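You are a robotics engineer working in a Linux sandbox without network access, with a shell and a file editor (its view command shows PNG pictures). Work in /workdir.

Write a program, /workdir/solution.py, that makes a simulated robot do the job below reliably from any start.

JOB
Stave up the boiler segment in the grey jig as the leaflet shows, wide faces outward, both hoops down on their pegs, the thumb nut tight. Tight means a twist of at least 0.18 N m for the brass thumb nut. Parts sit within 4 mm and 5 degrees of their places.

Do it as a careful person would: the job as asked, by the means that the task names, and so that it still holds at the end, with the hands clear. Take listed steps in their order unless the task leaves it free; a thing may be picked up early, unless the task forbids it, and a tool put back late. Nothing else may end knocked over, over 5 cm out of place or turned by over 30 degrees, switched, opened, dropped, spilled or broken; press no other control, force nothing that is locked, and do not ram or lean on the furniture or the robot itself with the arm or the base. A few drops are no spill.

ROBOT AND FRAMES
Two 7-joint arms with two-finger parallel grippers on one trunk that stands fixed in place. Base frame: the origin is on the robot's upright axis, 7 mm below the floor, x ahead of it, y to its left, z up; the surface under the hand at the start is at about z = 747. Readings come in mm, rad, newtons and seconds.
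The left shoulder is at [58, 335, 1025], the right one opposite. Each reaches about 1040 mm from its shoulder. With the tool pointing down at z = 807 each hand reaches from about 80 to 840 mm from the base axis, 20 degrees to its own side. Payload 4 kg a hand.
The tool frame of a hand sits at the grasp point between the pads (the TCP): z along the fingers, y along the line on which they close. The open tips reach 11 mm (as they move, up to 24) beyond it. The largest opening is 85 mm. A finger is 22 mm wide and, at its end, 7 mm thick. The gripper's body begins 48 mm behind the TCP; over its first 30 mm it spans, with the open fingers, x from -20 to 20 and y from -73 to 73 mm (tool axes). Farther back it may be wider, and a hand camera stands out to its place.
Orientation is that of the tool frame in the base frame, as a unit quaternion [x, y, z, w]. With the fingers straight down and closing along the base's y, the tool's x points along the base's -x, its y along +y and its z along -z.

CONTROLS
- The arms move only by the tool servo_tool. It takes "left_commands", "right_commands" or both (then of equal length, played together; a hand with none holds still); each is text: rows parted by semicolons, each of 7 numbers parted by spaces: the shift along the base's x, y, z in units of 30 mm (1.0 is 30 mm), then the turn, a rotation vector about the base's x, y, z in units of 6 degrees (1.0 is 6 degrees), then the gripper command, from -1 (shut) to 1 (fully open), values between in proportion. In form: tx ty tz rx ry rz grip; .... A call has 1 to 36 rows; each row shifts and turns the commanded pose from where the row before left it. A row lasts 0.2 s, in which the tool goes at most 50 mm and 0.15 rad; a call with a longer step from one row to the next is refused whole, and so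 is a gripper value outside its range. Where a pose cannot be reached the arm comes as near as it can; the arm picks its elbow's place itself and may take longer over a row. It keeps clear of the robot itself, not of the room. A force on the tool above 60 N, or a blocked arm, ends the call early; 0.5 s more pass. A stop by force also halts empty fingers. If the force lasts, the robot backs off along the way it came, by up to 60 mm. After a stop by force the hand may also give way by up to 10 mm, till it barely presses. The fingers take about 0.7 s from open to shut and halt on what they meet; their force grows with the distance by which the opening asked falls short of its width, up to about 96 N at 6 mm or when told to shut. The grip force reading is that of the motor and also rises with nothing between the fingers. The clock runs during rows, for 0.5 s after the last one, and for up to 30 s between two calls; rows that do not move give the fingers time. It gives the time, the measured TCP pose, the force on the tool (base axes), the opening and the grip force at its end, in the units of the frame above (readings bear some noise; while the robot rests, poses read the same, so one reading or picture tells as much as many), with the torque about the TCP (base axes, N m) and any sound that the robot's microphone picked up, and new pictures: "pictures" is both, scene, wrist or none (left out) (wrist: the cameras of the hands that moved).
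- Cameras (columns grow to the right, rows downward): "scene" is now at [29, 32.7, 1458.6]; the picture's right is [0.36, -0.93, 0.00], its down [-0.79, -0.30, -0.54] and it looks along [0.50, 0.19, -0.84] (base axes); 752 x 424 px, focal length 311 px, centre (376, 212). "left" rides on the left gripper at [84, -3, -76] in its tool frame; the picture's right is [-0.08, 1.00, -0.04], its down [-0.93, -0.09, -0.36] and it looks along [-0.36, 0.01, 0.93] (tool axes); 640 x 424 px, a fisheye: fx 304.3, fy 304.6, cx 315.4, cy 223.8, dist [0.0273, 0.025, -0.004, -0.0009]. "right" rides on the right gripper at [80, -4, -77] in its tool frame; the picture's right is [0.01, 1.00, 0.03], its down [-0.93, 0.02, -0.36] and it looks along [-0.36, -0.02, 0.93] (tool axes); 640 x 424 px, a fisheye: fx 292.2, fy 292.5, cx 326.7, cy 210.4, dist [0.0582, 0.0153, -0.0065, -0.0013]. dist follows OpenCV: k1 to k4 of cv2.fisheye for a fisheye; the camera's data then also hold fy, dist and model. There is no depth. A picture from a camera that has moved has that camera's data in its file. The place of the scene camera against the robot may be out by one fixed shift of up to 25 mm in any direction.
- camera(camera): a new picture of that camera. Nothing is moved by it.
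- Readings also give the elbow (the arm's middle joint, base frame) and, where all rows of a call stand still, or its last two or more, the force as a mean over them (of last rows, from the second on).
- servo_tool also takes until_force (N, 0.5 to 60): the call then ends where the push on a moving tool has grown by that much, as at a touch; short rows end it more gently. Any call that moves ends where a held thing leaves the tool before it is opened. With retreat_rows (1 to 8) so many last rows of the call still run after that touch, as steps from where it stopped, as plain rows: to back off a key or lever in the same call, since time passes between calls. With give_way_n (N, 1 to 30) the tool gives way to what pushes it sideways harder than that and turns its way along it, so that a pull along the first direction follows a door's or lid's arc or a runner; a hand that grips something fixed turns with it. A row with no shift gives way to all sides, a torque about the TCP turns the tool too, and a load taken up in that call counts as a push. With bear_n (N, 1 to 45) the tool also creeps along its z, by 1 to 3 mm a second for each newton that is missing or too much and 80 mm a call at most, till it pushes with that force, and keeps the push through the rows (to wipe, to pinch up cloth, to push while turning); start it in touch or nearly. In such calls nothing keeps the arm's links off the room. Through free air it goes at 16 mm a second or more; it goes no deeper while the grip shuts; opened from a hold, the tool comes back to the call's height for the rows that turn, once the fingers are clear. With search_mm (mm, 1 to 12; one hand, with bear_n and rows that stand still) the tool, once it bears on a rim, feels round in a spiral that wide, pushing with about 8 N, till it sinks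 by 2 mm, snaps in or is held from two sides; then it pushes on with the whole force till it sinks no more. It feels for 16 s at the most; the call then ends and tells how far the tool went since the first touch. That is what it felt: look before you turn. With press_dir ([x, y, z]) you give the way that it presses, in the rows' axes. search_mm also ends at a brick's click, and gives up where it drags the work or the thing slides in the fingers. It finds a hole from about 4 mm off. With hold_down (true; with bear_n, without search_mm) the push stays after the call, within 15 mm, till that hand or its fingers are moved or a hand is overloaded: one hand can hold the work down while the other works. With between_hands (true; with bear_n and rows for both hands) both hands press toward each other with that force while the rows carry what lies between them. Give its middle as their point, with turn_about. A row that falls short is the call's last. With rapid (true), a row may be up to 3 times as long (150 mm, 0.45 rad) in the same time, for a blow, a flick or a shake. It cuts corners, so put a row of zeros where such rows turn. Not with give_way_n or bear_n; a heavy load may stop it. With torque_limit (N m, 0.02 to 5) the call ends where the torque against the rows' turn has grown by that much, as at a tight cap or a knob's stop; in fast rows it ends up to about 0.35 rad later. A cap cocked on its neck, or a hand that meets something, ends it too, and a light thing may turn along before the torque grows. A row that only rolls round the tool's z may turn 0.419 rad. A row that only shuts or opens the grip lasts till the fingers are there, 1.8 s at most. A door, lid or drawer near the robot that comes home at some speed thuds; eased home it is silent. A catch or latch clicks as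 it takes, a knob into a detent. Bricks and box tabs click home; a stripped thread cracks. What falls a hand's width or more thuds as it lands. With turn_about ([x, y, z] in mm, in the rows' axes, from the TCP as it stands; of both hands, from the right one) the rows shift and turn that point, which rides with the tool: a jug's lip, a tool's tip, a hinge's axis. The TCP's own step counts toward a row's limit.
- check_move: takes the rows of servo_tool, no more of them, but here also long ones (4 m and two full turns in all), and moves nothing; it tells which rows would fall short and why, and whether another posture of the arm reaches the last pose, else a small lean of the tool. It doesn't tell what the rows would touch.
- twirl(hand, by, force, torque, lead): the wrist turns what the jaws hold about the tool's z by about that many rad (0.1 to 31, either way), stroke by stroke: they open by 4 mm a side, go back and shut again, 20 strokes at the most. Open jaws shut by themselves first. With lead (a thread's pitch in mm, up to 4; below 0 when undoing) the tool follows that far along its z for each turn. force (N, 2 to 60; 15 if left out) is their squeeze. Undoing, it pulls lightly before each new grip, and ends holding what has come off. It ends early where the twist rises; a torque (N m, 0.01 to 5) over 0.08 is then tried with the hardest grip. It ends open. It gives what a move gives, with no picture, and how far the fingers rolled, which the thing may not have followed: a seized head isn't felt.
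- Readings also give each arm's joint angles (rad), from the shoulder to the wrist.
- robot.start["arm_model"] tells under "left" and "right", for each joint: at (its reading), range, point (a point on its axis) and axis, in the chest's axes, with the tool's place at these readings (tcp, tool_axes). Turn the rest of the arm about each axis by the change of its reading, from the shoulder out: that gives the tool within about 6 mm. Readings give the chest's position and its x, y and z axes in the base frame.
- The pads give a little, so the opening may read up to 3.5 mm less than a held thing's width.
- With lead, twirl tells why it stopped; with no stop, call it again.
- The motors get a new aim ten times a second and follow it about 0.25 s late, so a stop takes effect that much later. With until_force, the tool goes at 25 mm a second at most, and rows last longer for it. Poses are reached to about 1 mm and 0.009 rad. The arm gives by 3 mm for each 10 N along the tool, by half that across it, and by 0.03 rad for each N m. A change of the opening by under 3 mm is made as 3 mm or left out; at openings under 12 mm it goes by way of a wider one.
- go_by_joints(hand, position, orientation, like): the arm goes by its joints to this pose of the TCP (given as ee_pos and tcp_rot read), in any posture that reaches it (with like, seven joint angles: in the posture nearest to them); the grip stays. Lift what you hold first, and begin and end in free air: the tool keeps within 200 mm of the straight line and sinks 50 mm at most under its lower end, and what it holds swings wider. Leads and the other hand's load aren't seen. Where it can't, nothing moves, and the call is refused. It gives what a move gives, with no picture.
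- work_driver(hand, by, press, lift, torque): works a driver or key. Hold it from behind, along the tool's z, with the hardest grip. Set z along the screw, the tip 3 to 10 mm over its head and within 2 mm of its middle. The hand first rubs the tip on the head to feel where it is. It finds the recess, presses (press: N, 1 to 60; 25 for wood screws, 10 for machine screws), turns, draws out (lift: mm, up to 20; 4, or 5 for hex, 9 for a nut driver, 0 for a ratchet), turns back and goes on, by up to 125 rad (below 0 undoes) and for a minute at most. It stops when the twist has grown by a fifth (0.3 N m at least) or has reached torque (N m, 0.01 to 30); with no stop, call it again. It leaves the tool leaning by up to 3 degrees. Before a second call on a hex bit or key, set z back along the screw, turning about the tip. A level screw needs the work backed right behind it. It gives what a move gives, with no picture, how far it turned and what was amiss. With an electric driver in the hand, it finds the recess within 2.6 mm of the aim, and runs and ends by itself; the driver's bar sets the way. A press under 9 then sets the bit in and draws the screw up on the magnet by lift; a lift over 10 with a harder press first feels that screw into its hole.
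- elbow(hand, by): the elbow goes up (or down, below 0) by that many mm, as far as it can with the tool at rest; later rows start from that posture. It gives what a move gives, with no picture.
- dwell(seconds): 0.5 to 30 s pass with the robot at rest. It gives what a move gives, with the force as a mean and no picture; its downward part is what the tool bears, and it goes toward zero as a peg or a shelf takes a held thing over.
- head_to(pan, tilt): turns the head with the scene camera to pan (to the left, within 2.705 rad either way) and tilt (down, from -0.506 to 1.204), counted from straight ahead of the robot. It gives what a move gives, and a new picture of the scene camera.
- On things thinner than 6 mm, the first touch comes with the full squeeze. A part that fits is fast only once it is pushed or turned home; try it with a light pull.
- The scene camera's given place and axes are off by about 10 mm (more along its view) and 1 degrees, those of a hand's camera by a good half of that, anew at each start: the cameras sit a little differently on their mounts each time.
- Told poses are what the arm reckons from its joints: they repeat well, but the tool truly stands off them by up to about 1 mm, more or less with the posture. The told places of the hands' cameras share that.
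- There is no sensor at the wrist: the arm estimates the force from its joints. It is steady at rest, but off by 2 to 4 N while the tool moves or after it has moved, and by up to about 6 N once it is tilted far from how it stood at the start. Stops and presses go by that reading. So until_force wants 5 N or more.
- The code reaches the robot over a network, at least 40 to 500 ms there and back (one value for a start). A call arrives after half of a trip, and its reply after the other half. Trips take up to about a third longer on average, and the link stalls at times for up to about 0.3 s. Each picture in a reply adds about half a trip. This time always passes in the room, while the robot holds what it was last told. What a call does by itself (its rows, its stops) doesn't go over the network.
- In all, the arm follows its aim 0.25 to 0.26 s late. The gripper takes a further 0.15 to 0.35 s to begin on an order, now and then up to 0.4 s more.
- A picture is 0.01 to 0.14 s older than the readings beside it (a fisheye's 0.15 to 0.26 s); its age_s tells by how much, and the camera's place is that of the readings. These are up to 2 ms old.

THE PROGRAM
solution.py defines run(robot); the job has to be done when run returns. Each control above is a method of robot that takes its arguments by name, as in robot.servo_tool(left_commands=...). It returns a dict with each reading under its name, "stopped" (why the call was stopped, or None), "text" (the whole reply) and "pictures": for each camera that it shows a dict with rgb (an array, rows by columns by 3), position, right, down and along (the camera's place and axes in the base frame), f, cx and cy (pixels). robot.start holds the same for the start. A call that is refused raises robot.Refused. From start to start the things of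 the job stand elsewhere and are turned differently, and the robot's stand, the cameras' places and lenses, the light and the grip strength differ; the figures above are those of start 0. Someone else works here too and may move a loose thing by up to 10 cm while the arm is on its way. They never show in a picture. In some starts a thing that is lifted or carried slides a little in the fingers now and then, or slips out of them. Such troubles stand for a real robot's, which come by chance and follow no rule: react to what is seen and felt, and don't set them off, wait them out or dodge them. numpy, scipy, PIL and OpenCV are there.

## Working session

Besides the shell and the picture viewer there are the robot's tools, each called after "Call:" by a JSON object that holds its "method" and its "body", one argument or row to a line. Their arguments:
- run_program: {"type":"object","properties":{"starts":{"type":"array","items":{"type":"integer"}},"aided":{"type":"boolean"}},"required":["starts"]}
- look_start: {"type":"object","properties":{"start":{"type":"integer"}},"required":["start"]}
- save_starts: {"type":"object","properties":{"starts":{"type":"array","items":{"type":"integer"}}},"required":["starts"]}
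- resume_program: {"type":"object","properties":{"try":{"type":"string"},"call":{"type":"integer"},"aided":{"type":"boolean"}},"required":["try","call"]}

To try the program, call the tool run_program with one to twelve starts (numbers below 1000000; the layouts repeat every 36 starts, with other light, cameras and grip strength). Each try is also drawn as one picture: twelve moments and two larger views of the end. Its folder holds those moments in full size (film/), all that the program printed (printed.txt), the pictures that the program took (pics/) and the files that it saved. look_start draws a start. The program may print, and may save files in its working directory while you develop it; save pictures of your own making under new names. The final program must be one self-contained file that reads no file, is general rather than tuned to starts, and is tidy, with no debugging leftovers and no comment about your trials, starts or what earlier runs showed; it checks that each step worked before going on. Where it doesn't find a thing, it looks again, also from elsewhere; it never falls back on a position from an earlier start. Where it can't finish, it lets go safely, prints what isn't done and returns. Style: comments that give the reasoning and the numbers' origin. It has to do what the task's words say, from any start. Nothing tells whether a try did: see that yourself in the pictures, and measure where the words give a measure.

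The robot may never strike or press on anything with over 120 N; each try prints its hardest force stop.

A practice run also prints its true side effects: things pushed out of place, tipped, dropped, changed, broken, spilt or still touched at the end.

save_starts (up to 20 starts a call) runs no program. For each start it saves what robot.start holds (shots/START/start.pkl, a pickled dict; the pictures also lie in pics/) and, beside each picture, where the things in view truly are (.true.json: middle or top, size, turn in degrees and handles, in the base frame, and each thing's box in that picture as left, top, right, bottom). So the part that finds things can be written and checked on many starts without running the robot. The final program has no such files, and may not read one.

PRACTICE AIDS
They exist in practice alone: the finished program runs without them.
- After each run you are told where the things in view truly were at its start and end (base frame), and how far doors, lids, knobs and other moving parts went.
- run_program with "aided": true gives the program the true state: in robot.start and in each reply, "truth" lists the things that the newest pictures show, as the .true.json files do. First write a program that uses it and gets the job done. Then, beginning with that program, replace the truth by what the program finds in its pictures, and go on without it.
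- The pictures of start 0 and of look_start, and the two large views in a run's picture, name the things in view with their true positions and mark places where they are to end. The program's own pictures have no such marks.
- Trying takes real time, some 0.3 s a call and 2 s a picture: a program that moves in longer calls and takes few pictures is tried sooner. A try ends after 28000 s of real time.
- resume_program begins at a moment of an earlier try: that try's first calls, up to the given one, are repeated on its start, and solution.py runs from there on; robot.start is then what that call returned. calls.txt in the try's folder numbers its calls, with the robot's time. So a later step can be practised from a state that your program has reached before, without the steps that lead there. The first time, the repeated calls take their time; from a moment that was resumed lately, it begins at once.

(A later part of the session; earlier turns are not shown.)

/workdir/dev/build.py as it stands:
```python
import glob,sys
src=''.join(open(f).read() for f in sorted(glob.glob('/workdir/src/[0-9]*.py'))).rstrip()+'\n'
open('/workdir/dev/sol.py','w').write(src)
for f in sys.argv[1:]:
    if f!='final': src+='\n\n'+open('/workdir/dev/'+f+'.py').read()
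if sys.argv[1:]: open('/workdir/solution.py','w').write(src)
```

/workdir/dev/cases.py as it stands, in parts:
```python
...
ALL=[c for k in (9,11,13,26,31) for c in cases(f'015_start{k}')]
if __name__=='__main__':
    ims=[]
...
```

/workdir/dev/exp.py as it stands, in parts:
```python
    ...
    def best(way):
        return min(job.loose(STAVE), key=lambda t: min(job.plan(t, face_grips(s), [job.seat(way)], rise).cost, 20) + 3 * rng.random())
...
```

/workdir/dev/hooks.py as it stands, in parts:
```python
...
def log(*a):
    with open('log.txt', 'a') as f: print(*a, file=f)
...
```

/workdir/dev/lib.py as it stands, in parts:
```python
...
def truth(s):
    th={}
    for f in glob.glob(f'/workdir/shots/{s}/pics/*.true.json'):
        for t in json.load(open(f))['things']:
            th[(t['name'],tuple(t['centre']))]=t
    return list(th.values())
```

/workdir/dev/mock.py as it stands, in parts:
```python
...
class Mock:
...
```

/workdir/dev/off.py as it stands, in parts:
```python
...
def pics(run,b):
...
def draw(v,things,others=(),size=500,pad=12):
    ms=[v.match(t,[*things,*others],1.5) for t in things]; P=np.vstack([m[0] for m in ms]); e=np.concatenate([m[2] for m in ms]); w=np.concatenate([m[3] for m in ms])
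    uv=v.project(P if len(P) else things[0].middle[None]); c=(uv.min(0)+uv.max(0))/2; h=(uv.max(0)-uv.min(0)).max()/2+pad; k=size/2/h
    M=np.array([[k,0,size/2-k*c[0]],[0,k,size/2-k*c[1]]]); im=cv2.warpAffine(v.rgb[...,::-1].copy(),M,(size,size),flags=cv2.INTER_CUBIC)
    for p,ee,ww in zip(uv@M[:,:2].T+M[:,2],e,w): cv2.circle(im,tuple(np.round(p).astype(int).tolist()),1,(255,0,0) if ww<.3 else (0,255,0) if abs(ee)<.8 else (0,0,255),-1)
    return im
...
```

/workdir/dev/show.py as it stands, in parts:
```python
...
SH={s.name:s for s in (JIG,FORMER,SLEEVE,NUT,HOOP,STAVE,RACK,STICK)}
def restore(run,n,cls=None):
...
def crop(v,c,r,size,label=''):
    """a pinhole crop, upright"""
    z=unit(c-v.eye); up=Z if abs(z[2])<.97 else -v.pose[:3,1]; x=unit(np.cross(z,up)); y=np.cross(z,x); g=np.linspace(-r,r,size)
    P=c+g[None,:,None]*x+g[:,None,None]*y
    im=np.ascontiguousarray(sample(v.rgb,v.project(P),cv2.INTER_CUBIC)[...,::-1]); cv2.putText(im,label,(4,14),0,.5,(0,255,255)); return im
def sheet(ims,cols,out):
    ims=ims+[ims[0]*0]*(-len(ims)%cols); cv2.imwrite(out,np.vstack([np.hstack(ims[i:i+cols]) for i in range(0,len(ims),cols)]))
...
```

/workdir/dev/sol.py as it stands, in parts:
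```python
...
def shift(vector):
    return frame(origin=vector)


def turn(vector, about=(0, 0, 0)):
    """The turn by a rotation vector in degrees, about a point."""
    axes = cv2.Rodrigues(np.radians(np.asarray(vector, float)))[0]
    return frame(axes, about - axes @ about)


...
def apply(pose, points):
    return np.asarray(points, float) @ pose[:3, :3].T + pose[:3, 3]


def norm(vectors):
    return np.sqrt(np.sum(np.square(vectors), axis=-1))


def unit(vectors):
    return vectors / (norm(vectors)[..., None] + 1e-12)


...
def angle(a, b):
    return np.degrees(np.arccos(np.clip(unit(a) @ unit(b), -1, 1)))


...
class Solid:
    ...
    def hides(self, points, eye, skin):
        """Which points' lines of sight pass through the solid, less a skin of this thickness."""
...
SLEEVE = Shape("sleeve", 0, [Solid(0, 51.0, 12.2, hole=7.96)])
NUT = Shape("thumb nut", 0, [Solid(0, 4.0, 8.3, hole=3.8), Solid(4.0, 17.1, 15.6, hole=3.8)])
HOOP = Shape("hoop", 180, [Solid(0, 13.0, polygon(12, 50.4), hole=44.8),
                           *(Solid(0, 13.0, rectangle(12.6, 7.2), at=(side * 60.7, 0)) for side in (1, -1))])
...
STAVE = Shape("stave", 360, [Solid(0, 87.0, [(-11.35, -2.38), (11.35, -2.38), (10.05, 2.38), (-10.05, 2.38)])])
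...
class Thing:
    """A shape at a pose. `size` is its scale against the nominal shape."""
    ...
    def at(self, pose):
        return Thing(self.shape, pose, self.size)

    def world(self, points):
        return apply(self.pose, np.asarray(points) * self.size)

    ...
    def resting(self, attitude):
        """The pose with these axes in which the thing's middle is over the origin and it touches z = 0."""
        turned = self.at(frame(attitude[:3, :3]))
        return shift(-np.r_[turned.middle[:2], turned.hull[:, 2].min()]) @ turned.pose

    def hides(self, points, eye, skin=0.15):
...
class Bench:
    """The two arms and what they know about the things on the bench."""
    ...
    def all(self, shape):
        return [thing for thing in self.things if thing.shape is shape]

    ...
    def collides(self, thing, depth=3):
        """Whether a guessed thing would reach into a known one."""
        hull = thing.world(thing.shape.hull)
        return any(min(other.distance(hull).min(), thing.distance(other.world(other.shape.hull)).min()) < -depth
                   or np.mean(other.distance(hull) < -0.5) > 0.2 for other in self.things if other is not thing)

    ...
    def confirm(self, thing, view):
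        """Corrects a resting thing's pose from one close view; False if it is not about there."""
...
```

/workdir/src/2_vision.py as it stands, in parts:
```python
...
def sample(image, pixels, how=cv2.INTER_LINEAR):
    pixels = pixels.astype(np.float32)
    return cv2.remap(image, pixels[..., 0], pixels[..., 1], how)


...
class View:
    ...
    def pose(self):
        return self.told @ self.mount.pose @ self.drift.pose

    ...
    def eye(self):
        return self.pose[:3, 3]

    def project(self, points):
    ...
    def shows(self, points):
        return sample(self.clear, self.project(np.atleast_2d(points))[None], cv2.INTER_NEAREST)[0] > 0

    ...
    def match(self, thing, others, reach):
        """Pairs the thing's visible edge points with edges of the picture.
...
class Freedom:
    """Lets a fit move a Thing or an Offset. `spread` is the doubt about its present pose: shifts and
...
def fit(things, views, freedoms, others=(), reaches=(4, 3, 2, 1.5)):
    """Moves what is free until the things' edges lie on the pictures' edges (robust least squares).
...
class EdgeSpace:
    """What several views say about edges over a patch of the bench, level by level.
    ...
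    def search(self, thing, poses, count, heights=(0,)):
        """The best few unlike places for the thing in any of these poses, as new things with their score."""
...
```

View /workdir/start0/pics/000_scene.png

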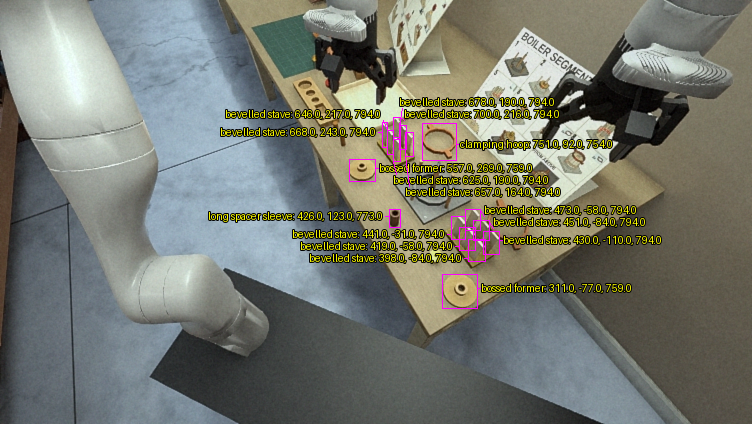

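```bash
cd /workdir/dev; python3 build.py; cat > /tmp/t.py <<'E'
from cases import *
ims=[]
for i in (1,15,20,23,25):
    c=ALL[i]; b=restore(c['run'],c['n0']); P=pics(c['run'],b); p=np.array(c['t']['centre'])
    for n in c['ns'][:1]+c['ns'][2:3]+c['ns'][5:]:
        v=P[n](); ims.append(crop(v,p,75,260,'%d t%d a%d'%(i,c['t']['tilt'],angle(Z,v.eye-p))))
sheet(ims,5,'/tmp/a.png')
E
python3 - < /tmp/t.py; grep -l "left the tool" ../runs/0*/log.txt; for f in $(grep -l "left the tool" ../runs/0*/log.txt | grep -v 015); do echo $f; grep -B3 "left the tool" $f | cut -c1-130; done
```

```text
../runs/005_start3/log.txt
../runs/007_start3/log.txt
../runs/011_start0/log.txt
../runs/013_start4/log.txt
../runs/013_start5/log.txt
../runs/013_start7/log.txt
../runs/005_start3/log.txt
up l 54.0 [498.6, -0.2, 1022.6] e [0.  0.3 0. ] [0. 0. 0.] F [-0.2, -1.9, -0.3] w 42.6 0.1
None l 57.3 [394.4, 5.8, 813.7] e [ 4.9 -5.4 10.9] [-1.9  0.9  1.3] F [8.3, -6.8, 16.9] w 39.5 0.1
grip l 58.9 [395.7, 5.8, 816.0] e [1.3 0.  2.3] [ 0.2 -0.3  0. ] F [8.2, -4.7, 22.7] w 0.0 35.6
None l 60.1 [386.6, 14.5, 892.6] e [ -2.9   3.3 -55.2] [ 1.9 -0.7 -1. ] F [1.2, -1.7, -1.4] w 0.0 36.8 stopped in row 3 (left hand
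--
open l 89.8 [547.0, -8.7, 847.6] e [0.6 0.4 0.8] [-0.3  0.5 -0. ] F [0.0, -0.4, -1.4] w 12.9 0.0
None l 97.4 [495.3, 146.1, 930.5] e [  8.9 -26.9   0.2] [ 0.2 -0.4 14.7] F [0.2, -0.9, -1.1] w 17.9 0.0 left hand out of reach, ap
grip l 100.7 [486.6, 172.6, 840.6] e [ 0.2 -0.4 -0.2] [-0.2 -0.  -1.6] F [2.5, -1.7, -1.4] w 8.7 45.7
None l 101.9 [485.8, 172.4, 923.5] e [ -0.6  -0.6 -17.3] [-0.2 -0.  -0.2] F [0.3, -0.7, -1.5] w 0.0 37.3 stopped in row 4 (left ha
../runs/007_start3/log.txt
down l 259.6 [503.7, -47.3, 864.0] e [ 0.9 -0.3 18.7] [ 0.1 -0.1  0.3] F [-1.2, -0.2, 1.3] w 4.9 42.8 stopped in row 7 (left hand)
in l 278.4 [525.0, -42.5, 868.2] e [ 1.5  0.4 -0.1] [ 0.2 -0.1  0.1] F [-2.0, -0.9, -1.9] w 4.9 42.5
down l 280.5 [525.2, -43.0, 863.8] e [ 1.7 -0.1 18.5] [ 0.2 -0.1  0.1] F [-1.1, -0.7, -0.3] w 4.9 43.0 stopped in row 7 (left hand
None l 292.6 [502.8, -217.3, 931.7] e [  0.1   0.8 -42.9] [-0.2 -0.3  0.3] F [1.1, 0.5, -1.6] w 0.0 36.7 left hand out of reach, a
../runs/011_start0/log.txt
#174 281.4 l servo bring/pick [633.8, 199.6, 844.1] F [1.2, -0.9, 1.1] w 20.7 0.0 j [0.0, 1.0, -0.0, 0.9, -0.3, 1.5, -0.9]
#175 282.8 l servo pick/grip [633.8, 199.6, 845.0] F [1.4, -0.7, 0.6] w 4.7 91.6 j [0.0, 1.0, -0.0, 0.9, -0.3, 1.5, -0.9]
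#176 283.9 l servo bring/pick [633.5, 200.1, 865.2] F [1.0, -0.9, -1.2] w 4.7 91.6 j [0.0, 1.0, -0.0, 0.9, -0.3, 1.5, -0.9]
#177 285.1 l servo bring/travel [634.2, 199.7, 964.3] F [2.1, -2.2, 0.9] w 0.0 76.1 j [0.0, 0.9, -0.0, 0.7, -0.3, 1.7, -1.0] stopp
../runs/013_start4/log.txt
#155 262.4 r servo bring/pick [737.7, -22.3, 828.9] F [-2.1, 0.8, -0.2] w 20.9 0.1 j [0.3, 1.1, -0.3, 0.8, 0.2, 1.0, 0.2]
#156 263.8 r servo pick/grip [737.9, -22.6, 828.7] F [-2.0, 0.4, -0.7] w 4.8 51.4 j [0.3, 1.1, -0.3, 0.9, 0.2, 1.0, 0.2]
#157 265.1 r servo bring/pick [737.7, -22.6, 849.4] F [-1.7, 1.0, -1.1] w 4.8 52.2 j [0.3, 1.1, -0.3, 0.8, 0.2, 1.0, 0.2]
#158 266.4 r servo set_down/travel [728.4, -19.2, 940.8] F [-1.2, 0.7, 0.7] w 0.0 43.8 j [0.3, 1.0, -0.3, 0.7, 0.2, 1.3, 0.3] stop
../runs/013_start5/log.txt
#314 556.9 r servo bring/pick [721.4, 6.0, 760.5] F [-0.5, -0.1, 0.6] w 30.8 0.0 j [0.2, 1.2, -0.7, 1.0, 0.7, 0.8, -0.0] stops so 
#315 558.5 r servo pick/grip [721.4, 6.0, 760.9] F [-0.4, -0.2, 0.4] w 16.0 72.3 j [0.2, 1.2, -0.7, 1.0, 0.7, 0.8, -0.0] stops so 
#316 559.8 r servo bring/pick [721.6, 5.8, 781.2] F [-0.1, 0.1, -2.3] w 16.0 71.2 j [0.2, 1.2, -0.7, 1.0, 0.7, 0.8, -0.0] stops so
#317 561.5 r servo bring/travel [711.8, 5.6, 910.9] F [-0.3, 0.3, 0.6] w 0.0 57.6 j [0.2, 1.0, -0.8, 0.9, 0.6, 1.0, 0.0] stops so 
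../runs/013_start7/log.txt
#371 746.5 l servo bring/pick [639.8, 304.9, 767.6] F [0.1, -0.2, -0.9] w 48.0 0.0 j [-0.0, 0.9, -0.1, 1.3, 0.1, 0.9, 1.1]
#372 748.4 l servo pick/grip [640.2, 304.8, 768.1] F [0.4, -0.1, -0.7] w 32.9 80.8 j [-0.0, 0.9, -0.1, 1.3, 0.1, 0.9, 1.1]
#373 749.8 l servo bring/pick [639.2, 305.1, 788.1] F [-0.9, -0.3, -2.5] w 32.9 80.3 j [-0.0, 0.9, -0.1, 1.3, 0.1, 0.9, 1.1]
#374 751.6 l servo bring/travel [638.8, 288.0, 914.4] F [0.3, -0.9, -0.5] w 0.0 57.4 j [0.0, 0.7, -0.1, 1.2, 0.1, 1.2, 1.1] stoppe
```

View /tmp/a.png

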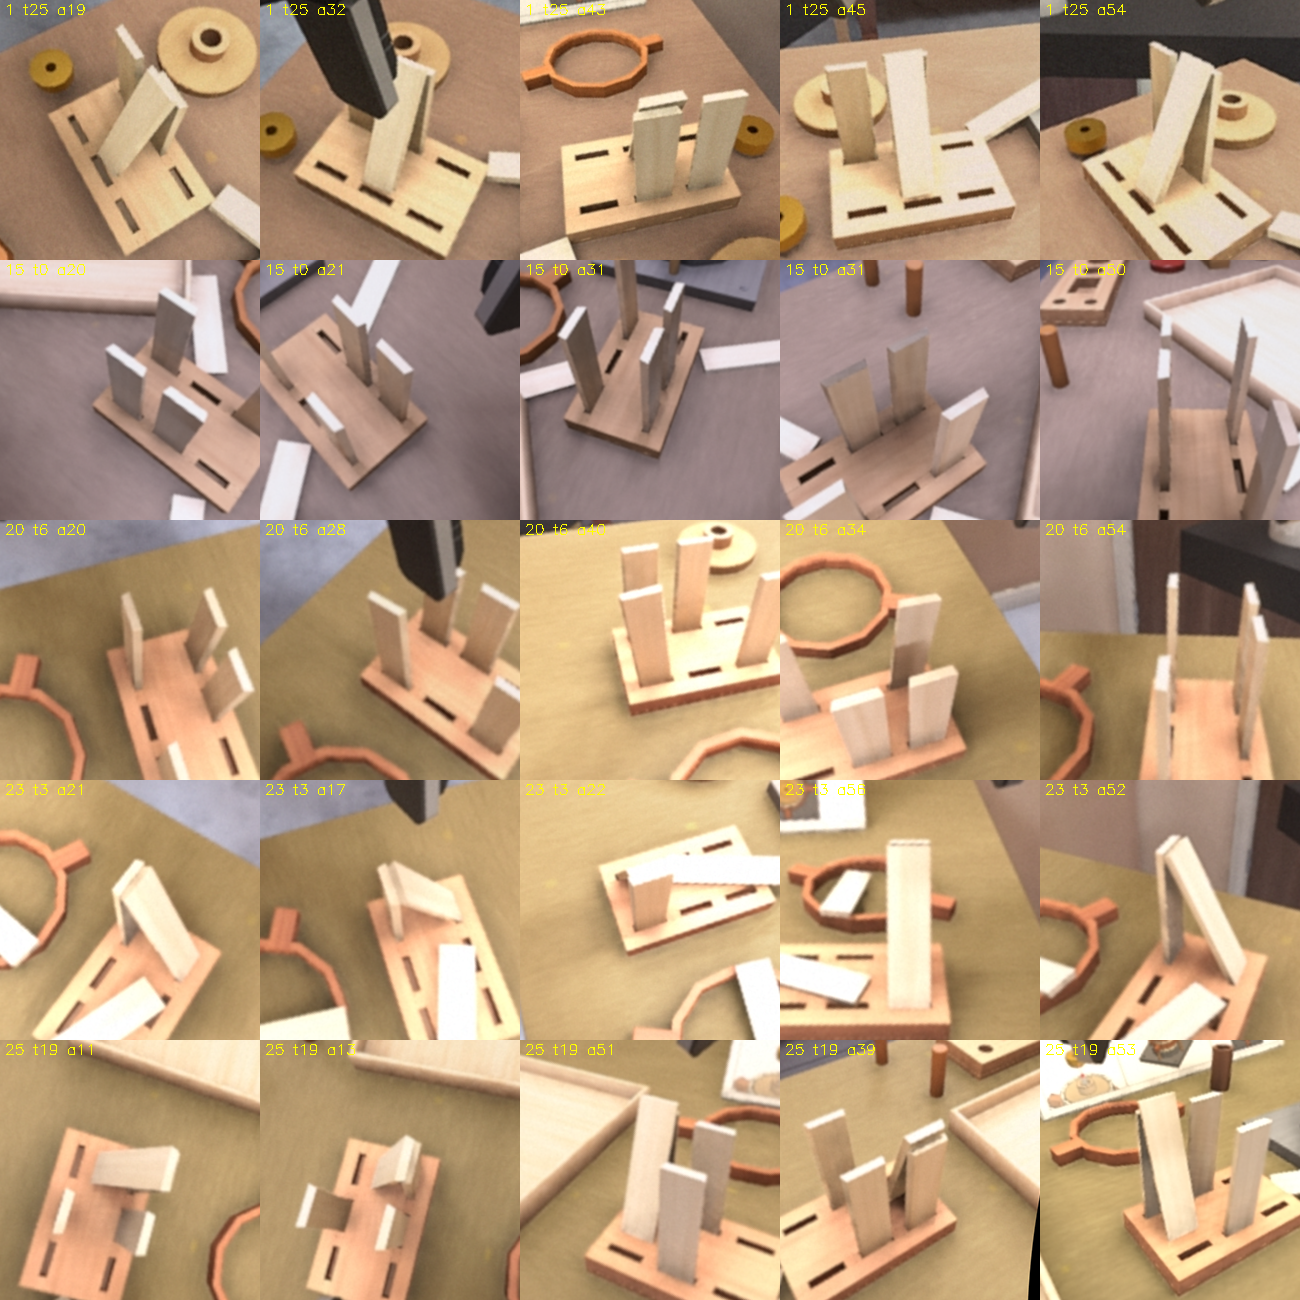

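```bash
cd /workdir/dev; cat > /tmp/t.py <<'E'
from show import *
from lib import truth
print({k:sorted({round(x['yaw']) for x in truth(k) if 'stave' in x['name']}) for k in range(36)})
for run in ('014_start2','014_start5','014_start20','014_start28','013_start7'):
    L=open(f'/workdir/runs/{run}/log.txt').read().split('\n'); out=[]
    for i,l in enumerate(L):
        if l.startswith('  confirm stave') and 'pick/view' in L[i-1]:
            n=int(L[i-1].split()[0][1:]); b=restore(run,n); v=pics(run,b)[n]()
            t=min([t for t in b.all(STAVE)],key=lambda t:norm(t.world(Z*80)-apply(v.tool,Z*15)+40*Z)); r=[]
            for f in (0,180):
                p=t.pose.copy(); t.pose=p@turn(Z*f); b.confirm(t,v); r.append(t.support); t.pose=p
            out.append('%d/%d'%(100*r[0],100*r[1]))
    print(run,*out)
E
python3 - < /tmp/t.py
```

```text
{0: [-130], 1: [-130], 2: [-142], 3: [-94], 4: [-140], 5: [-139], 6: [-134], 7: [-128], 8: [-133], 9: [-141], 10: [-135], 11: [-133], 12: [-136], 13: [-136], 14: [-136], 15: [-139], 16: [-136], 17: [-133], 18: [-142], 19: [-131], 20: [-133], 21: [-95], 22: [-131], 23: [-136], 24: [-129], 25: [-136], 26: [-129], 27: [-140], 28: [-93], 29: [-131], 30: [-133], 31: [-86], 32: [-140], 33: [-93], 34: [-136], 35: [-134]}
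014_start2 100/93 77/68 93/88 90/88 74/65 88/83 91/85 100/87 77/76 100/86 82/75 87/84
014_start5 85/72 89/86 95/83 83/73 85/84 95/90 95/92 94/88 84/76 80/75 80/77 68/70
014_start20 94/95 92/88 85/83 85/84 80/80 90/90 79/84 75/76 81/71 87/81 67/61 72/66
014_start28 87/78 80/80 83/77 74/72 70/66 84/81 91/83 100/95 100/94 83/62 74/70 83/80
013_start7 50/54 47/49 51/50 43/43 74/70 58/61 58/54 57/53 72/64 77/59 68/64 34/42 80/75
```

```bash
cd /workdir/dev; cat > /tmp/t.py <<'E'
from show import *
ims=[]
for run,ks in (('013_start7',(0,3,11)),('014_start20',(0,6,7))):
    L=open(f'/workdir/runs/{run}/log.txt').read().split('\n'); k=-1
    for i,l in enumerate(L):
        if l.startswith('  confirm stave') and 'pick/view' in L[i-1]:
            k+=1
            if k not in ks: continue
            n=int(L[i-1].split()[0][1:]); b=restore(run,n); v=pics(run,b)[n]()
            t=min([t for t in b.all(STAVE)],key=lambda t:norm(t.world(Z*80)-apply(v.tool,Z*15)+40*Z)); b.confirm(t,v)
            ims.append(draw(v,[t],b.things,420))
sheet(ims,3,'/tmp/a.png')
E
python3 - < /tmp/t.py
```

```text
(no output)
```

View /tmp/a.png

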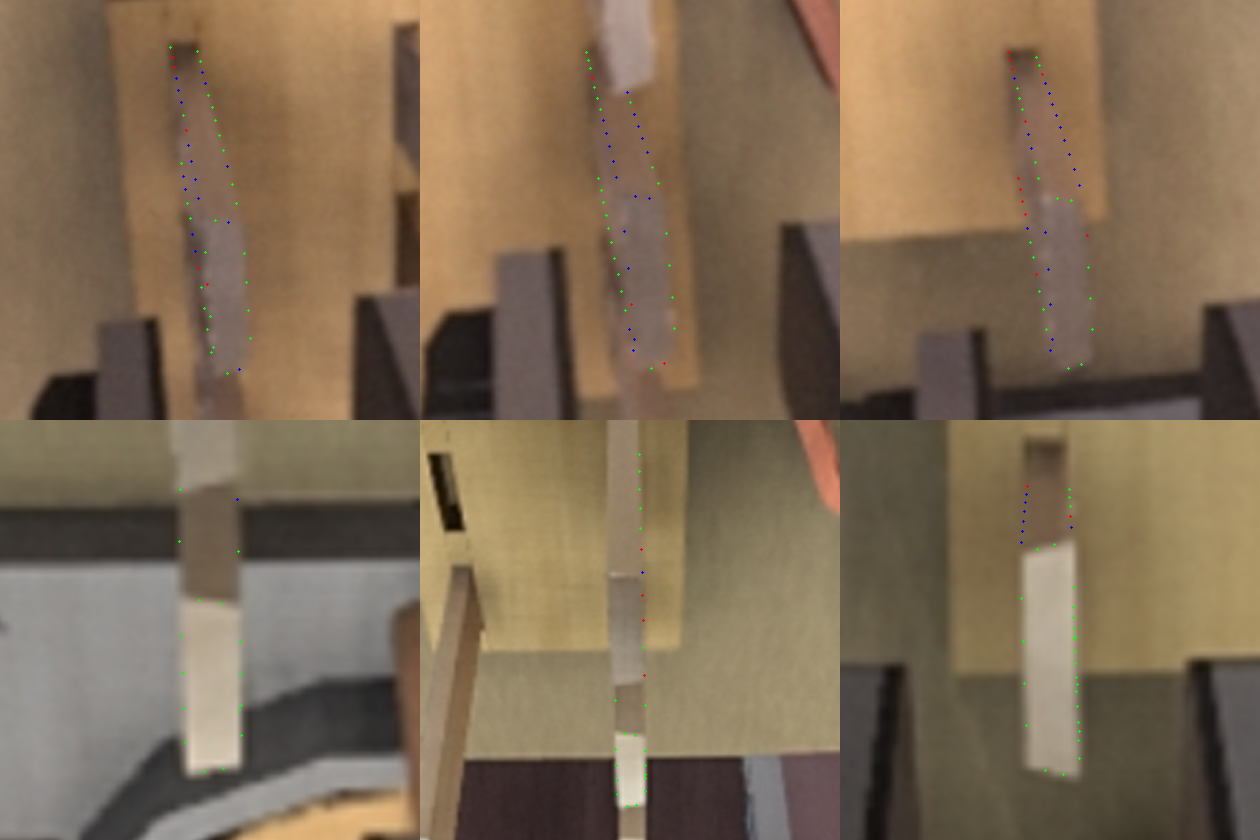

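```bash
cd /workdir/dev; cat > picks.py <<'E'
from show import *
def stave_picks(run):
    L=open(f'/workdir/runs/{run}/log.txt').read().split('\n')
    for i,l in enumerate(L):
        if l.startswith('  confirm stave') and 'pick/view' in L[i-1]:
            n=int(L[i-1].split()[0][1:]); b=restore(run,n); v=pics(run,b)[n]()
            yield b,v,min([t for t in b.all(STAVE)],key=lambda t:norm(t.world(Z*80)-apply(v.tool,Z*15)+40*Z))
E
cat > /tmp/t.py <<'E'
from picks import *
def slant(t,v):
    im=cv2.GaussianBlur(v.rgb.astype(np.float32),(0,0),0.6); r=[]
    for side in (1,-1):
        s=[]
        for bevel in (1,-1):
            y=np.linspace(-1.7,1.7,7)[:,None]; x=side*(10.7-bevel*y*1.3/4.76+np.arange(-2,2.01,.25))
            P=t.world(np.dstack(np.broadcast_arrays(x,y,87.0))); prof=sample(im,v.project(P),cv2.INTER_CUBIC).mean(0)
            s.append(norm(prof[2:]-prof[:-2]).max()*v.shows(P[3,8])[0])
        r.append((s[0]-s[1]))
    return r
def slant2(t,v):
    im=cv2.GaussianBlur(v.rgb.astype(np.float32),(0,0),0.6); r=[]
    for side in (1,-1):
        y=np.linspace(-1.6,1.6,9)[:,None]; x=side*(10.7+np.arange(-2,2.01,.4))
        P=t.world(np.dstack(np.broadcast_arrays(x,y,87.0))); p=sample(im,v.project(P),cv2.INTER_CUBIC); p-=p.mean(1,keepdims=True)
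        dy,dx=np.gradient(p,axis=(0,1)); r.append(((dx*dy).sum(),(dx*dx).sum()))
    r=np.array(r); return r[:,0].sum()/r[:,1].sum()
for run in ('014_start2','014_start5','014_start20','014_start28','013_start7','013_start1','013_start5','013_start4'):
    out=[]; g=[]
    for b,v,t in stave_picks(run):
        b.confirm(t,v); out.append('%.1f|%.2f'%(sum(slant(t,v)),slant2(t,v)))
    print(run,*out)
G=[]
for k in range(36):
    b=Bench(Mock(k))
    for a in b.arms:
        v=a.first_view; im=cv2.blur(cv2.GaussianBlur(v.rgb.astype(np.float32),(0,0),0.5),(1,4)); G.append(np.median(norm(im[:,1:]-im[:,:-1])[v.clear[:,1:]>0]))
print(np.round(G,1))
E
python3 - < /tmp/t.py
```

```text
014_start2 17.7|0.10 19.9|0.16 26.4|0.15 16.9|0.11 16.0|0.13 17.7|0.12 17.3|0.11 48.6|0.17 43.4|0.17 48.7|0.15 24.5|0.09 12.8|0.12
014_start5 7.7|0.22 10.1|0.22 9.3|0.12 14.1|0.26 7.2|0.22 6.0|0.07 18.3|0.08 41.2|0.16 25.6|0.15 39.1|0.18 33.7|0.15 9.1|0.17
014_start20 17.5|0.10 13.2|0.19 1.5|0.10 5.2|0.12 12.0|0.10 21.4|0.10 7.3|0.10 38.2|0.14 11.0|0.10 13.0|0.17 10.8|0.07 9.1|0.19
014_start28 38.8|0.12 23.6|0.13 19.6|0.20 16.9|0.20 0.2|0.01 23.7|0.07 54.3|0.18 72.2|0.20 71.4|0.17 14.5|0.07 26.4|0.11 10.1|0.08
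013_start7 0.4|-0.11 2.4|0.27 2.8|0.02 -0.3|-0.18 5.8|0.05 -0.0|0.14 5.8|0.08 15.7|0.16 12.1|0.08 16.6|0.15 8.9|0.07 6.3|0.07 5.3|0.10
013_start1 42.0|0.13 4.8|-0.00 9.1|0.08 5.4|0.02 19.9|0.15 18.3|0.09 20.0|0.08 41.8|0.14 20.0|0.15 16.8|0.15 42.4|0.17 17.4|0.19
013_start5 10.4|0.23 3.5|0.11 11.6|0.13 18.4|0.21 16.7|0.17 10.0|0.10 16.0|0.08 42.8|0.16 12.6|0.09 33.8|0.15 40.9|0.15 9.1|0.18
013_start4 10.5|0.16 12.6|0.10 0.8|0.01 2.8|0.05 4.1|0.10 2.9|0.11
[2.1 1.5 2.2 0.9 2.1 1.9 2.1 1.4 2.5 2.  2.8 2.3 1.9 2.  1.9 1.5 1.7 1.5 2.1 2.1 2.1 1.9 1.6 1.9 1.8 2.  1.8 1.6 2.1 1.5 2.2 1.3 2.3 2.3 2.5 1.9 2.7 2.3 1.9 1.6 2.  1.5 1.8 1.3 2.4 1.7 2.1 1.9 1.9 1.9 2.8 1.4 2.5 1.6
 2.  1.9 2.6 1.8 2.2 1.6 1.9 2.  1.6 1.5 2.  1.5 2.7 1.4 2.6 1.8 2.  1.8]
```

```bash
cd /workdir/dev; grep -A40 "PICK thumb" ../runs/014_start2/log.txt | tail -22 | sed 's/ j \[[^]]*\]//' | cut -c1-330; python3 sm.py 014 28; grep "PICK thumb\|LOST" ../runs/013_start7/log.txt ../runs/013_start5/log.txt
```

```text
#339 603.6 l servo pick/travel [424.2, -24.3, 799.1] F [0.2, 0.8, 1.3] w 48.3 0.0
#340 603.6 l camer pick/view [424.2, -24.3, 799.1] F [0.2, 0.8, 1.3] w 48.3 0.0
  confirm thumb nut 0.78 [1.8, -0.5, -0.0, 0.0, 0.0, 0.0]
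#341 604.8 l servo bring/pick [422.0, -24.2, 789.8] F [1.2, 1.0, 1.9] w 48.3 0.0
#342 606.9 l servo bring/pick [422.0, -24.4, 759.8] F [0.6, 1.1, 3.2] w 48.3 0.1
#343 608.3 l servo pick/grip [422.1, -24.2, 760.0] F [1.5, 2.2, 3.3] w 32.3 78.0
#344 609.6 l servo bring/pick [422.2, -23.9, 780.5] F [0.0, 0.2, 0.0] w 32.3 78.0
#345 612.7 l servo bring/travel [607.9, 19.1, 905.9] F [2.1, 0.2, -1.4] w 32.3 77.7
#346 612.7 l camer measure_load/view [607.9, 19.1, 905.9] F [2.1, 0.2, -1.4] w 32.3 77.7
  inhand thumb nut 0.8 0.72 [-1.1, 0.7, -0.7, -0.0, -0.0, -0.0]
#347 614.3 l servo put_nut/carry [607.0, 18.1, 895.7] F [1.9, -0.3, 2.1] w 32.3 77.6
     off [0.1, 0.2, -0.0, -0.1, -0.2, -0.1]
#348 616.6 l servo put_nut/carry [607.4, 18.1, 884.4] F [0.8, -0.1, 7.6] w 32.3 77.7
     off [-0.2, 0.6, 4.7, -0.0, -0.0, -0.1]
#349 684.5 l twirl bring/put_nut [607.7, 18.4, 881.1] F [0.1, -0.6, 1.5] w 48.3 0.1 fingers rolled: 16.406 strokes: 6
#350 747.5 l twirl bring/put_nut [607.5, 18.6, 879.8] F [1.0, -0.2, 1.2] w 48.3 0.2 fingers rolled: 12.566 strokes: 5
#351 785.5 l twirl bring/put_nut [607.7, 18.8, 879.1] F [1.6, -0.9, 3.0] w 48.3 0.0 fingers rolled: 3.386 strokes: 4 stopped: the twist at the wrist rose to the torque asked for
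#352 787.1 l servo bring/put_nut [607.7, 18.3, 923.8] F [-1.2, 0.0, 0.9] w 48.3 0.0
#353 787.1 l camer put_nut/view [607.7, 18.3, 923.8] F [-1.2, 0.0, 0.9] w 48.3 0.0
  confirm thumb nut 0.76 [0.1, -0.1, 0.0, 0.0, 0.0, 0.0]
#354 792.7 l servo put_nut/park [308.4, 414.8, 1064.6] F [0.5, -0.9, 2.6] w 48.3 0.1
cpu 17.160601664
== 014_start28
SURVEY size 1.054 [646.37   4.83 743.84] [('jig', 0.91, 0.0, 0.0), ('rack', 0.76, 178.0, -10.0), ('rack', 0.7,
#33 forme l30 c0.68 h0.78/0.65 low(0.3,0.4,0.1) c0.66
#47 sleev l15 c0.86 h0.83/0.7(-0.2,-1.3,-0.4,-0.1,-0,0) low(0.6,-0.1,0.2) c0.84
#61 stave l24 c0.87 h0.87/0.88 low(0.1,0.2,0.4) c0.89
#79 stave l8 c0.81 h0.81/0.8 low(0.2,0.6,0.9) c0.81
#97 stave l8 c0.83 h0.82/0.96 low(0.3,0.6,0.3) c0.8
#115 stave l8 c0.75 h0.81/0.93 low(-0.2,0.2,0.1) c0.97
#133 stave l8 c0.7 h0.81/0.83 low(-0.2,0.1,-0.1) c0.91
#151 stave r24 c0.84 h0.84/0.71 low(1,0.2,0.4) c0.8
#170 stave r24 c0.92 h0.7/0.87 low(0.2,0.3,0.5) c0.88(0,1.6,-0.1,-1.9,-0,-0.5)
#188 stave l24 c1.0 h0.67/0.92 low(0.6,0.3,0.8) c0.96
#207 stave l24 c1.0 h0.65/0.83 low(0.6,0.4,0.7) c1.0
#225 stave r24 c0.83 h0.87/0.65 low(-0.3,0.5,0.5) c0.91
#244 stave r24 c0.75 h0.82/0.7 low(0.2,0.4,0.2) c0.87
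#262 stave r6 c0.84 h0.72/0.82 low(-0.1,0.2,-0.2) c0.81
#280 forme r15 c0.71 h0.71/0.6 low(-0.8,-0.1,0.2) c0.72
#294 hoop l10 c0.75 h0.72/0.37 low(1.2,0.6,64.9)
PRESS [(24, [-64.0, -180.0, 363.0]), (36, [190.0, 69.0, 330.0])]
PRESS short [[1.2, -0.8, 1.4], [1.5, 0.6, 0.1]] [[-4.6, 2.0, 13.0], [-0.6, 0.3, 8.2]]
#317 hoop r0 c0.69 h0.57/0.64 low(-0.7,0.5,32.0)
PRESS [(12, [-131.0, -0.0, 411.0]), (12, [131.0, 0.0, 411.0])]
PRESS short [[0.3, -0.8, 1.4], [0.8, -0.8, 0.9]] [[-3.0, 1.1, 10.3], [-1.6, -0.2, 10.5]]
#339 thumb r0 c0.77 h0.76/0.64 tw15.8 tw12.5 tw4.73! c0.67
cpu 16.839406507
../runs/013_start7/log.txt:LOST stave [-143.   11.   49.]
../runs/013_start7/log.txt:LOST hoop [150. 126.  13.]
../runs/013_start7/log.txt:PICK thumb nut left 0.53 tilt 0 at [-221. -161.   10.] to [ -0.   0. 132.]
../runs/013_start7/log.txt:LOST thumb nut [-208. -152.  156.]
../runs/013_start5/log.txt:LOST hoop [-135.  124.  157.]
../runs/013_start5/log.txt:PICK thumb nut right 0.36 tilt 0 at [ 248. -184.   10.] to [  0.   0. 134.]
```

```bash
cd /workdir/dev; cat > t_fall.py <<'E'
from cases import *
def tumbled(thing,lo,hi):
    shape=thing.shape; step=7.5 if shape is STAVE else 10 if shape is not NUT else 15
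    spins={STAVE:(0,45,90,135),HOOP:range(0,180,10)}.get(shape,[0])
    out=[]
    for tilt in np.arange(0,181,step):
        if not lo<=tilt<=hi: continue
        n=max(1+10*(shape is STAVE),round(360/step*np.sin(np.radians(tilt))))
        out+=[thing.resting(turn(Z*way)@turn(Y*tilt)@turn(Z*spin)) for way in np.arange(n)*360/n for spin in spins]
    return out
SEL=eval(sys.argv[2])
def one(i):
    c=ALL[i]
    if not c['t'] or i in (16,2,3,6,8,38,46): return ''
    run=c['run']; b=restore(run,c['n0']); P=pics(run,b); vs=[P[c['ns'][k]]() for k in SEL]; old=[P[n]() for n in sorted(P)[:14]]; first=restore(run,0).things
    t=Thing(SH[c['name']],np.eye(4),b.size); t0=time.time(); tr=np.array(c['t']['centre'])-Z
    others=[np.array(x['centre']) for tt in c['truth'] for x in (tt['things'] if isinstance(tt,dict) else tt) if norm(tr-x['centre'])>5 and x['tilt']>8]
    for s in b.all(STAVE):
        if norm((s.middle-c['place'])[:2])<150: fit([s],vs,[Freedom(s,.5,(2,.5,1),s.pose)],b.things)
    sp=EdgeSpace(vs,shift(c['place']),170,3,b.things); R=[]
    for lo,hi in ((0,30),(31,70),(71,90),(91,180))[:{HOOP:1,STAVE:3,SLEEVE:3}.get(t.shape,4)]:
      for k,g in enumerate([g for g in sp.search(t,tumbled(t,lo,hi),40,(0,6,14,25)) if not b.collides(g,5)][:15]):
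        s=g.support
        for _ in range(2): fit([g],vs,[Freedom(g,3,8)],b.things)
        o=g.at(g.pose); ov=sorted([v for v in old if v.shows(g.middle)[0]],key=lambda v:norm(v.eye-g.middle))[:4]
        if ov and all(norm(f.middle-g.middle)>6 for f in first): fit([o],ov,[Freedom(o,.5,1)],b.things,(2,1.5))
        R.append((k,round(float(s),2),round(float(g.support),2),round(float(o.support),2),b.collides(g),round(norm(g.middle-tr)),min([norm(g.middle-x) for x in others]+[99])<45))
    T=sorted([r for r in R if r[5]<12],key=lambda r:r[3]-r[2]); F=sorted([r for r in R if r[5]>=12 and not r[4] and not r[6]],key=lambda r:r[3]-r[2])
    return f"{i} {c['name'][:3]} t{c['t']['tilt']} r{min([r[0] for r in T]+[99])} T {[r[2:6] for r in T[:1]]} F {[r[2:4]+r[5:6] for r in F[:1]]} {round(time.time()-t0)}s\n".replace('[(','').replace(')]','').replace('False, ','').replace(', ',' ')
if __name__=='__main__':
    from multiprocessing import Pool
    cv2.setNumThreads(1)
    with Pool(2) as p:
        for s in p.imap(one,eval(sys.argv[1])): print(s,end='',flush=True)
E
python3 t_fall.py 'range(50)' '(0,1,3,-3,-2,-1)'
```

```text
0 sta t75 r0 T 0.82 0.08 1 F 0.59 0.09 20 11s
1 sta t25 r0 T 0.62 0.17 1 F 0.44 0.19 122 11s
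4 sta t90 r0 T 0.77 0.1 1 F 0.32 0.15 124 11s
5 sta t90 r0 T 0.77 0.03 1 F 0.47 0.31 217 11s
10 sta t90 r6 T 0.73 0.11 1 F 0.46 0.11 177 11s
11 sta t90 r0 T 0.56 0.08 2 F 0.57 0.1 146 11s
12 sta t90 r99 T [] F 0.46 0.19 77 12s
13 sta t90 r0 T 0.79 0.1 2 F 0.5 0.18 286 11s
14 sta t106 r0 T 0.52 0.1 2 F 0.51 0.01 139 11s
15 sta t0 r99 T [] F 0.38 0.16 219 11s
18 for t0 r0 T 0.71 0.09 1 F 0.23 0.06 162 12s
20 sta t6 r0 T 0.62 0.19 True 6 F 0.43 0.12 220 12s
21 sta t90 r5 T 0.31 0.09 7 F 0.55 0.1 201 11s
22 sta t99 r0 T 0.57 0.08 3 F 0.51 0.02 174 11s
23 sta t3 r99 T [] F 0.27 0.05 205 12s
24 sta t77 r0 T 0.57 0.05 4 F 0.29 0.08 226 12s
25 sta t19 r0 T 0.45 0.21 2 F 0.48 0.26 90 12s
26 sle t0 r0 T 0.81 0.0 1 F 0.43 0.23 119 7s
30 sta t101 r0 T 0.8 0.13 1 F 0.54 0.24 161 13s
31 sta t90 r7 T 0.8 0.08 1 F 0.61 0.16 206 13s
32 sta t90 r0 T 0.81 0.03 1 F 0.53 0.18 250 14s
33 sta t80 r0 T 0.66 0.12 0 F 0.54 0.13 270 14s
34 sta t95 r3 T 0.84 0.05 1 F 0.32 0.04 160 15s
35 sta t84 r2 T 0.86 0.17 0 F 0.38 0.06 152 14s
36 sle t90 r0 T 0.73 0.02 1 F 0.64 0.11 128 8s
39 hoo t0 r0 T 0.84 0.33 1 F 0.25 0.2 19 12s
40 sta t90 r0 T 0.61 0.02 2 F 0.4 0.08 94 15s
41 sta t90 r3 T 0.59 0.08 4 F 0.48 0.12 132 14s
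42 sta t90 r4 T 0.52 0.09 3 F 0.44 0.05 173 16s
43 sta t90 r4 T 0.76 0.2 1 F 0.46 0.02 248 14s
44 sta t90 r0 T 0.65 0.06 1 F 0.49 0.09 14 15s
45 sta t90 r0 T 0.63 0.01 3 F 0.38 0.07 203 13s
48 for t12 r0 T 0.78 0.06 1 F 0.45 0.05 12 14s
```

```bash
cd /workdir/dev; python3 - <<'E'
s=open('t_fall.py').read()
s=s.replace("+[99])<45))","+[99])<45,g))")
s=s.replace("    return f\"{i}","""    def best(p): return max(vs,key=lambda v:v.shows(p+np.array([[0,0,0],[30,0,0],[-30,0,0],[0,30,0],[0,-30,0]])).mean()+unit(v.eye-p)[2])
    cv2.imwrite(f'/tmp/f{i}.png',np.vstack([crop(best(tr),tr,70,230,str(i))]+[draw(best(q[0][7].middle),[q[0][7]],b.things,230,25) if q else np.zeros((230,230,3),np.uint8) for q in (T,F)]))
    return f\"{i}""")
open('t_fall.py','w').write(s)
E
python3 t_fall.py '(11,12,14,21,22,31,36)' '(0,1,3,-3,-2,-1)' >/dev/null; python3 -c "
import cv2,numpy as np
cv2.imwrite('/tmp/a.png',np.hstack([cv2.imread(f'/tmp/f{i}.png') for i in (11,12,14,21,22,31,36)]))"
```

```text
(no output)
```

View /tmp/a.png

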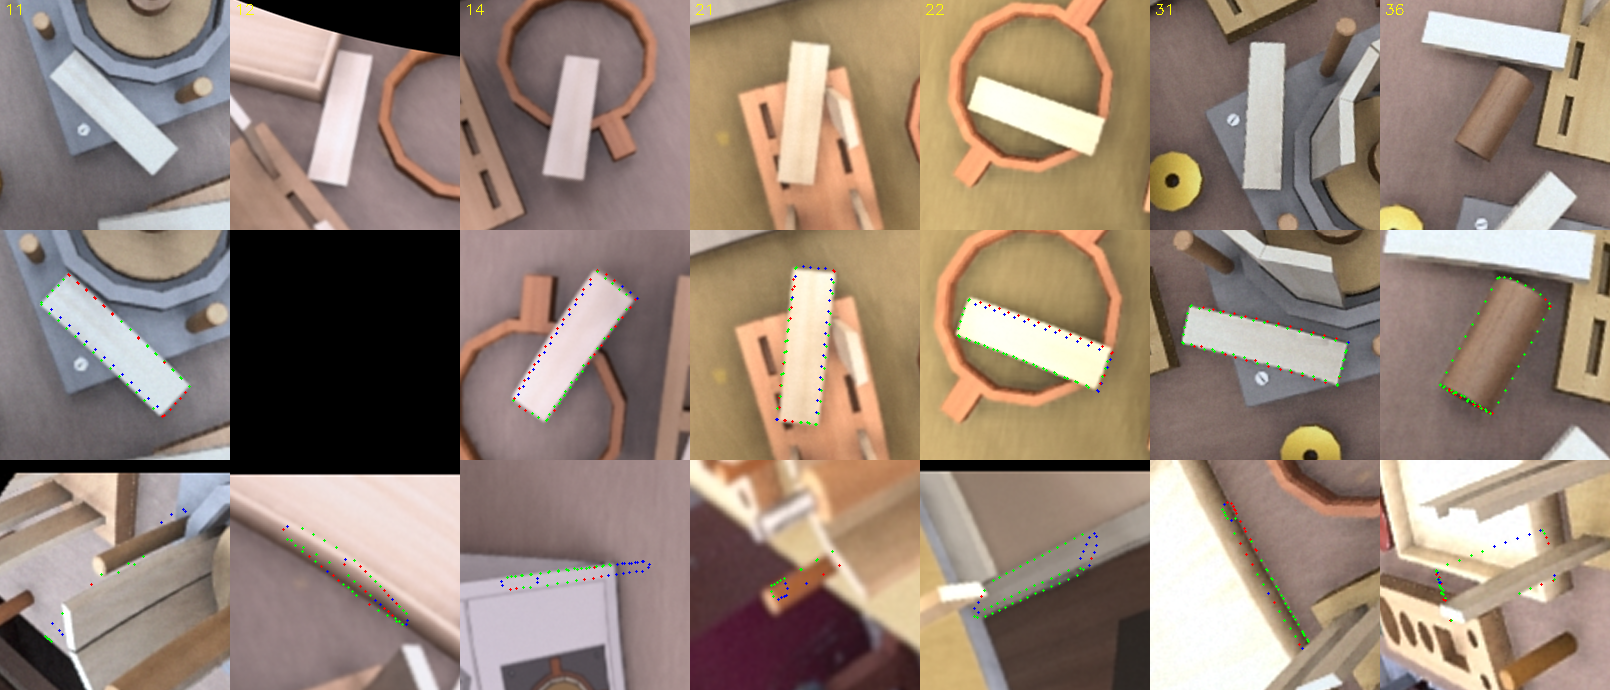

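```bash
cd /workdir/dev; cat > t_fall.py <<'E'
from cases import *
def tumbled(thing,lo,hi):
    shape=thing.shape; step=7.5 if shape is STAVE else 10 if shape is not NUT else 15
    spins={STAVE:(0,45,90,135),HOOP:range(0,180,10)}.get(shape,[0])
    out=[]
    for tilt in np.arange(0,181,step):
        if not lo<=tilt<=hi: continue
        n=max(1+10*(shape is STAVE),round(360/step*np.sin(np.radians(tilt))))
        out+=[thing.resting(turn(Z*way)@turn(Y*tilt)@turn(Z*spin)) for way in np.arange(n)*360/n for spin in spins]
    return out
def outline(thing,views,others):
    sides,hits=[np.zeros(0,int)],[np.zeros(0)]
    for view in views:
        points,rates,misses,weights=view.match(thing,others,1.5)
        behind=points+2*thing.shape.extent*unit(points-view.eye)
        for out in (unit(rates),-unit(rates)):
            free=~thing.hides(behind+1.5*out,view.eye)
            local=out[free]@thing.pose[:3,:3]
            sides.append(np.c_[local,-local].argmax(1)); hits.append((weights*(np.abs(misses)<1))[free])
    sides,hits=np.concatenate(sides),np.concatenate(hits); n=np.bincount(sides,minlength=6)
    sh=(np.bincount(sides,hits,6)/(n+3))[n>=min(6,np.sort(n)[2])]
    return np.sqrt(sh.min()*hits.sum()/(len(hits)+15))
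SEL=eval(sys.argv[2])
def one(i):
    c=ALL[i]
    if not c['t'] or i in (16,2,3,6,8,38,46): return ''
    run=c['run']; b=restore(run,c['n0']); P=pics(run,b); vs=[P[c['ns'][k]]() for k in SEL]
    t=Thing(SH[c['name']],np.eye(4),b.size); t0=time.time(); tr=np.array(c['t']['centre'])-Z
    others=[np.array(x['centre']) for tt in c['truth'] for x in (tt['things'] if isinstance(tt,dict) else tt) if norm(tr-x['centre'])>5 and x['tilt']>8]
    for s in b.all(STAVE):
        if norm((s.middle-c['place'])[:2])<150: fit([s],vs,[Freedom(s,.5,(2,.5,1),s.pose)],b.things)
    sp=EdgeSpace(vs,shift(c['place']),170,3,b.things); R=[]
    for lo,hi in ((0,30),(31,70),(71,90),(91,180))[:{HOOP:1,STAVE:3,SLEEVE:3}.get(t.shape,4)]:
      for k,g in enumerate([g for g in sp.search(t,tumbled(t,lo,hi),40,(0,6,14,25)) if not b.collides(g,5)][:15]):
        s=g.support
        for _ in range(2): fit([g],vs,[Freedom(g,3,8)],b.things)
        R.append((k,round(float(s),2),round(float(g.support),2),round(float(outline(g,vs,b.things)),2),b.collides(g),round(norm(g.middle-tr)),min([norm(g.middle-x) for x in others]+[99])<45,g))
    T=sorted([r for r in R if r[5]<12],key=lambda r:-r[3]); F=sorted([r for r in R if r[5]>=12 and not r[4] and not r[6]],key=lambda r:-r[3])
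    return f"{i} {c['name'][:3]} t{c['t']['tilt']} r{min([r[0] for r in T]+[99])} T {[r[2:6] for r in T[:1]]} F {[r[2:4]+r[5:6] for r in F[:1]]} {round(time.time()-t0)}s\n".replace('[(','').replace(')]','').replace('False, ','').replace(', ',' ')
if __name__=='__main__':
    from multiprocessing import Pool
    cv2.setNumThreads(1)
    with Pool(2) as p:
        for s in p.imap(one,eval(sys.argv[1])): print(s,end='',flush=True)
E
python3 t_fall.py 'range(50)' '(0,1,3,-3,-2,-1)'
```

```text
0 sta t75 r0 T 0.82 0.83 1 F 0.49 0.29 152 14s
1 sta t25 r0 T 0.62 0.55 1 F 0.31 0.28 160 14s
4 sta t90 r0 T 0.76 0.48 1 F 0.27 0.32 160 13s
5 sta t90 r0 T 0.77 0.62 1 F 0.47 0.34 217 13s
10 sta t90 r6 T 0.73 0.77 1 F 0.36 0.26 232 13s
11 sta t90 r0 T 0.56 0.52 2 F 0.39 0.32 14 13s
12 sta t90 r99 T [] F 0.52 0.41 104 13s
13 sta t90 r0 T 0.79 0.69 2 F 0.41 0.35 204 13s
14 sta t106 r0 T 0.48 0.5 2 F 0.31 0.28 126 12s
15 sta t0 r99 T [] F 0.3 0.3 102 13s
18 for t0 r0 T 0.71 0.71 1 F 0.2 0.2 17 13s
20 sta t6 r0 T 0.62 0.1 True 6 F 0.43 0.29 220 13s
21 sta t90 r5 T 0.31 0.0 7 F 0.52 0.27 186 16s
22 sta t99 r0 T 0.57 0.56 3 F 0.58 0.41 158 13s
23 sta t3 r99 T [] F 0.26 0.25 199 14s
24 sta t77 r0 T 0.5 0.62 2 F 0.49 0.32 205 14s
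25 sta t19 r0 T 0.45 0.44 2 F 0.48 0.38 90 13s
26 sle t0 r0 T 0.81 0.74 1 F 0.39 0.39 108 7s
30 sta t101 r0 T 0.8 0.75 1 F 0.46 0.43 167 13s
31 sta t90 r7 T 0.8 0.68 1 F 0.61 0.33 206 14s
32 sta t90 r0 T 0.81 0.76 1 F 0.53 0.36 250 14s
33 sta t80 r0 T 0.66 0.71 0 F 0.35 0.28 25 12s
34 sta t95 r3 T 0.84 0.69 1 F 0.24 0.19 156 12s
35 sta t84 r2 T 0.85 0.81 0 F 0.4 0.38 249 12s
36 sle t90 r0 T 0.73 0.74 1 F 0.64 0.41 128 7s
39 hoo t0 r0 T 0.84 0.84 1 F 0.26 0.23 17 10s
40 sta t90 r0 T 0.61 0.6 2 F 0.36 0.3 69 13s
41 sta t90 r3 T 0.59 0.65 4 F 0.34 0.36 155 12s
42 sta t90 r4 T 0.52 0.48 3 F 0.32 0.34 161 12s
43 sta t90 r4 T 0.76 0.8 1 F 0.53 0.38 205 12s
44 sta t90 r0 T 0.65 0.7 1 F 0.49 0.48 14 12s
45 sta t90 r0 T 0.6 0.76 2 F 0.35 0.3 146 12s
48 for t12 r0 T 0.76 0.6 1 F 0.45 0.27 12 12s
```

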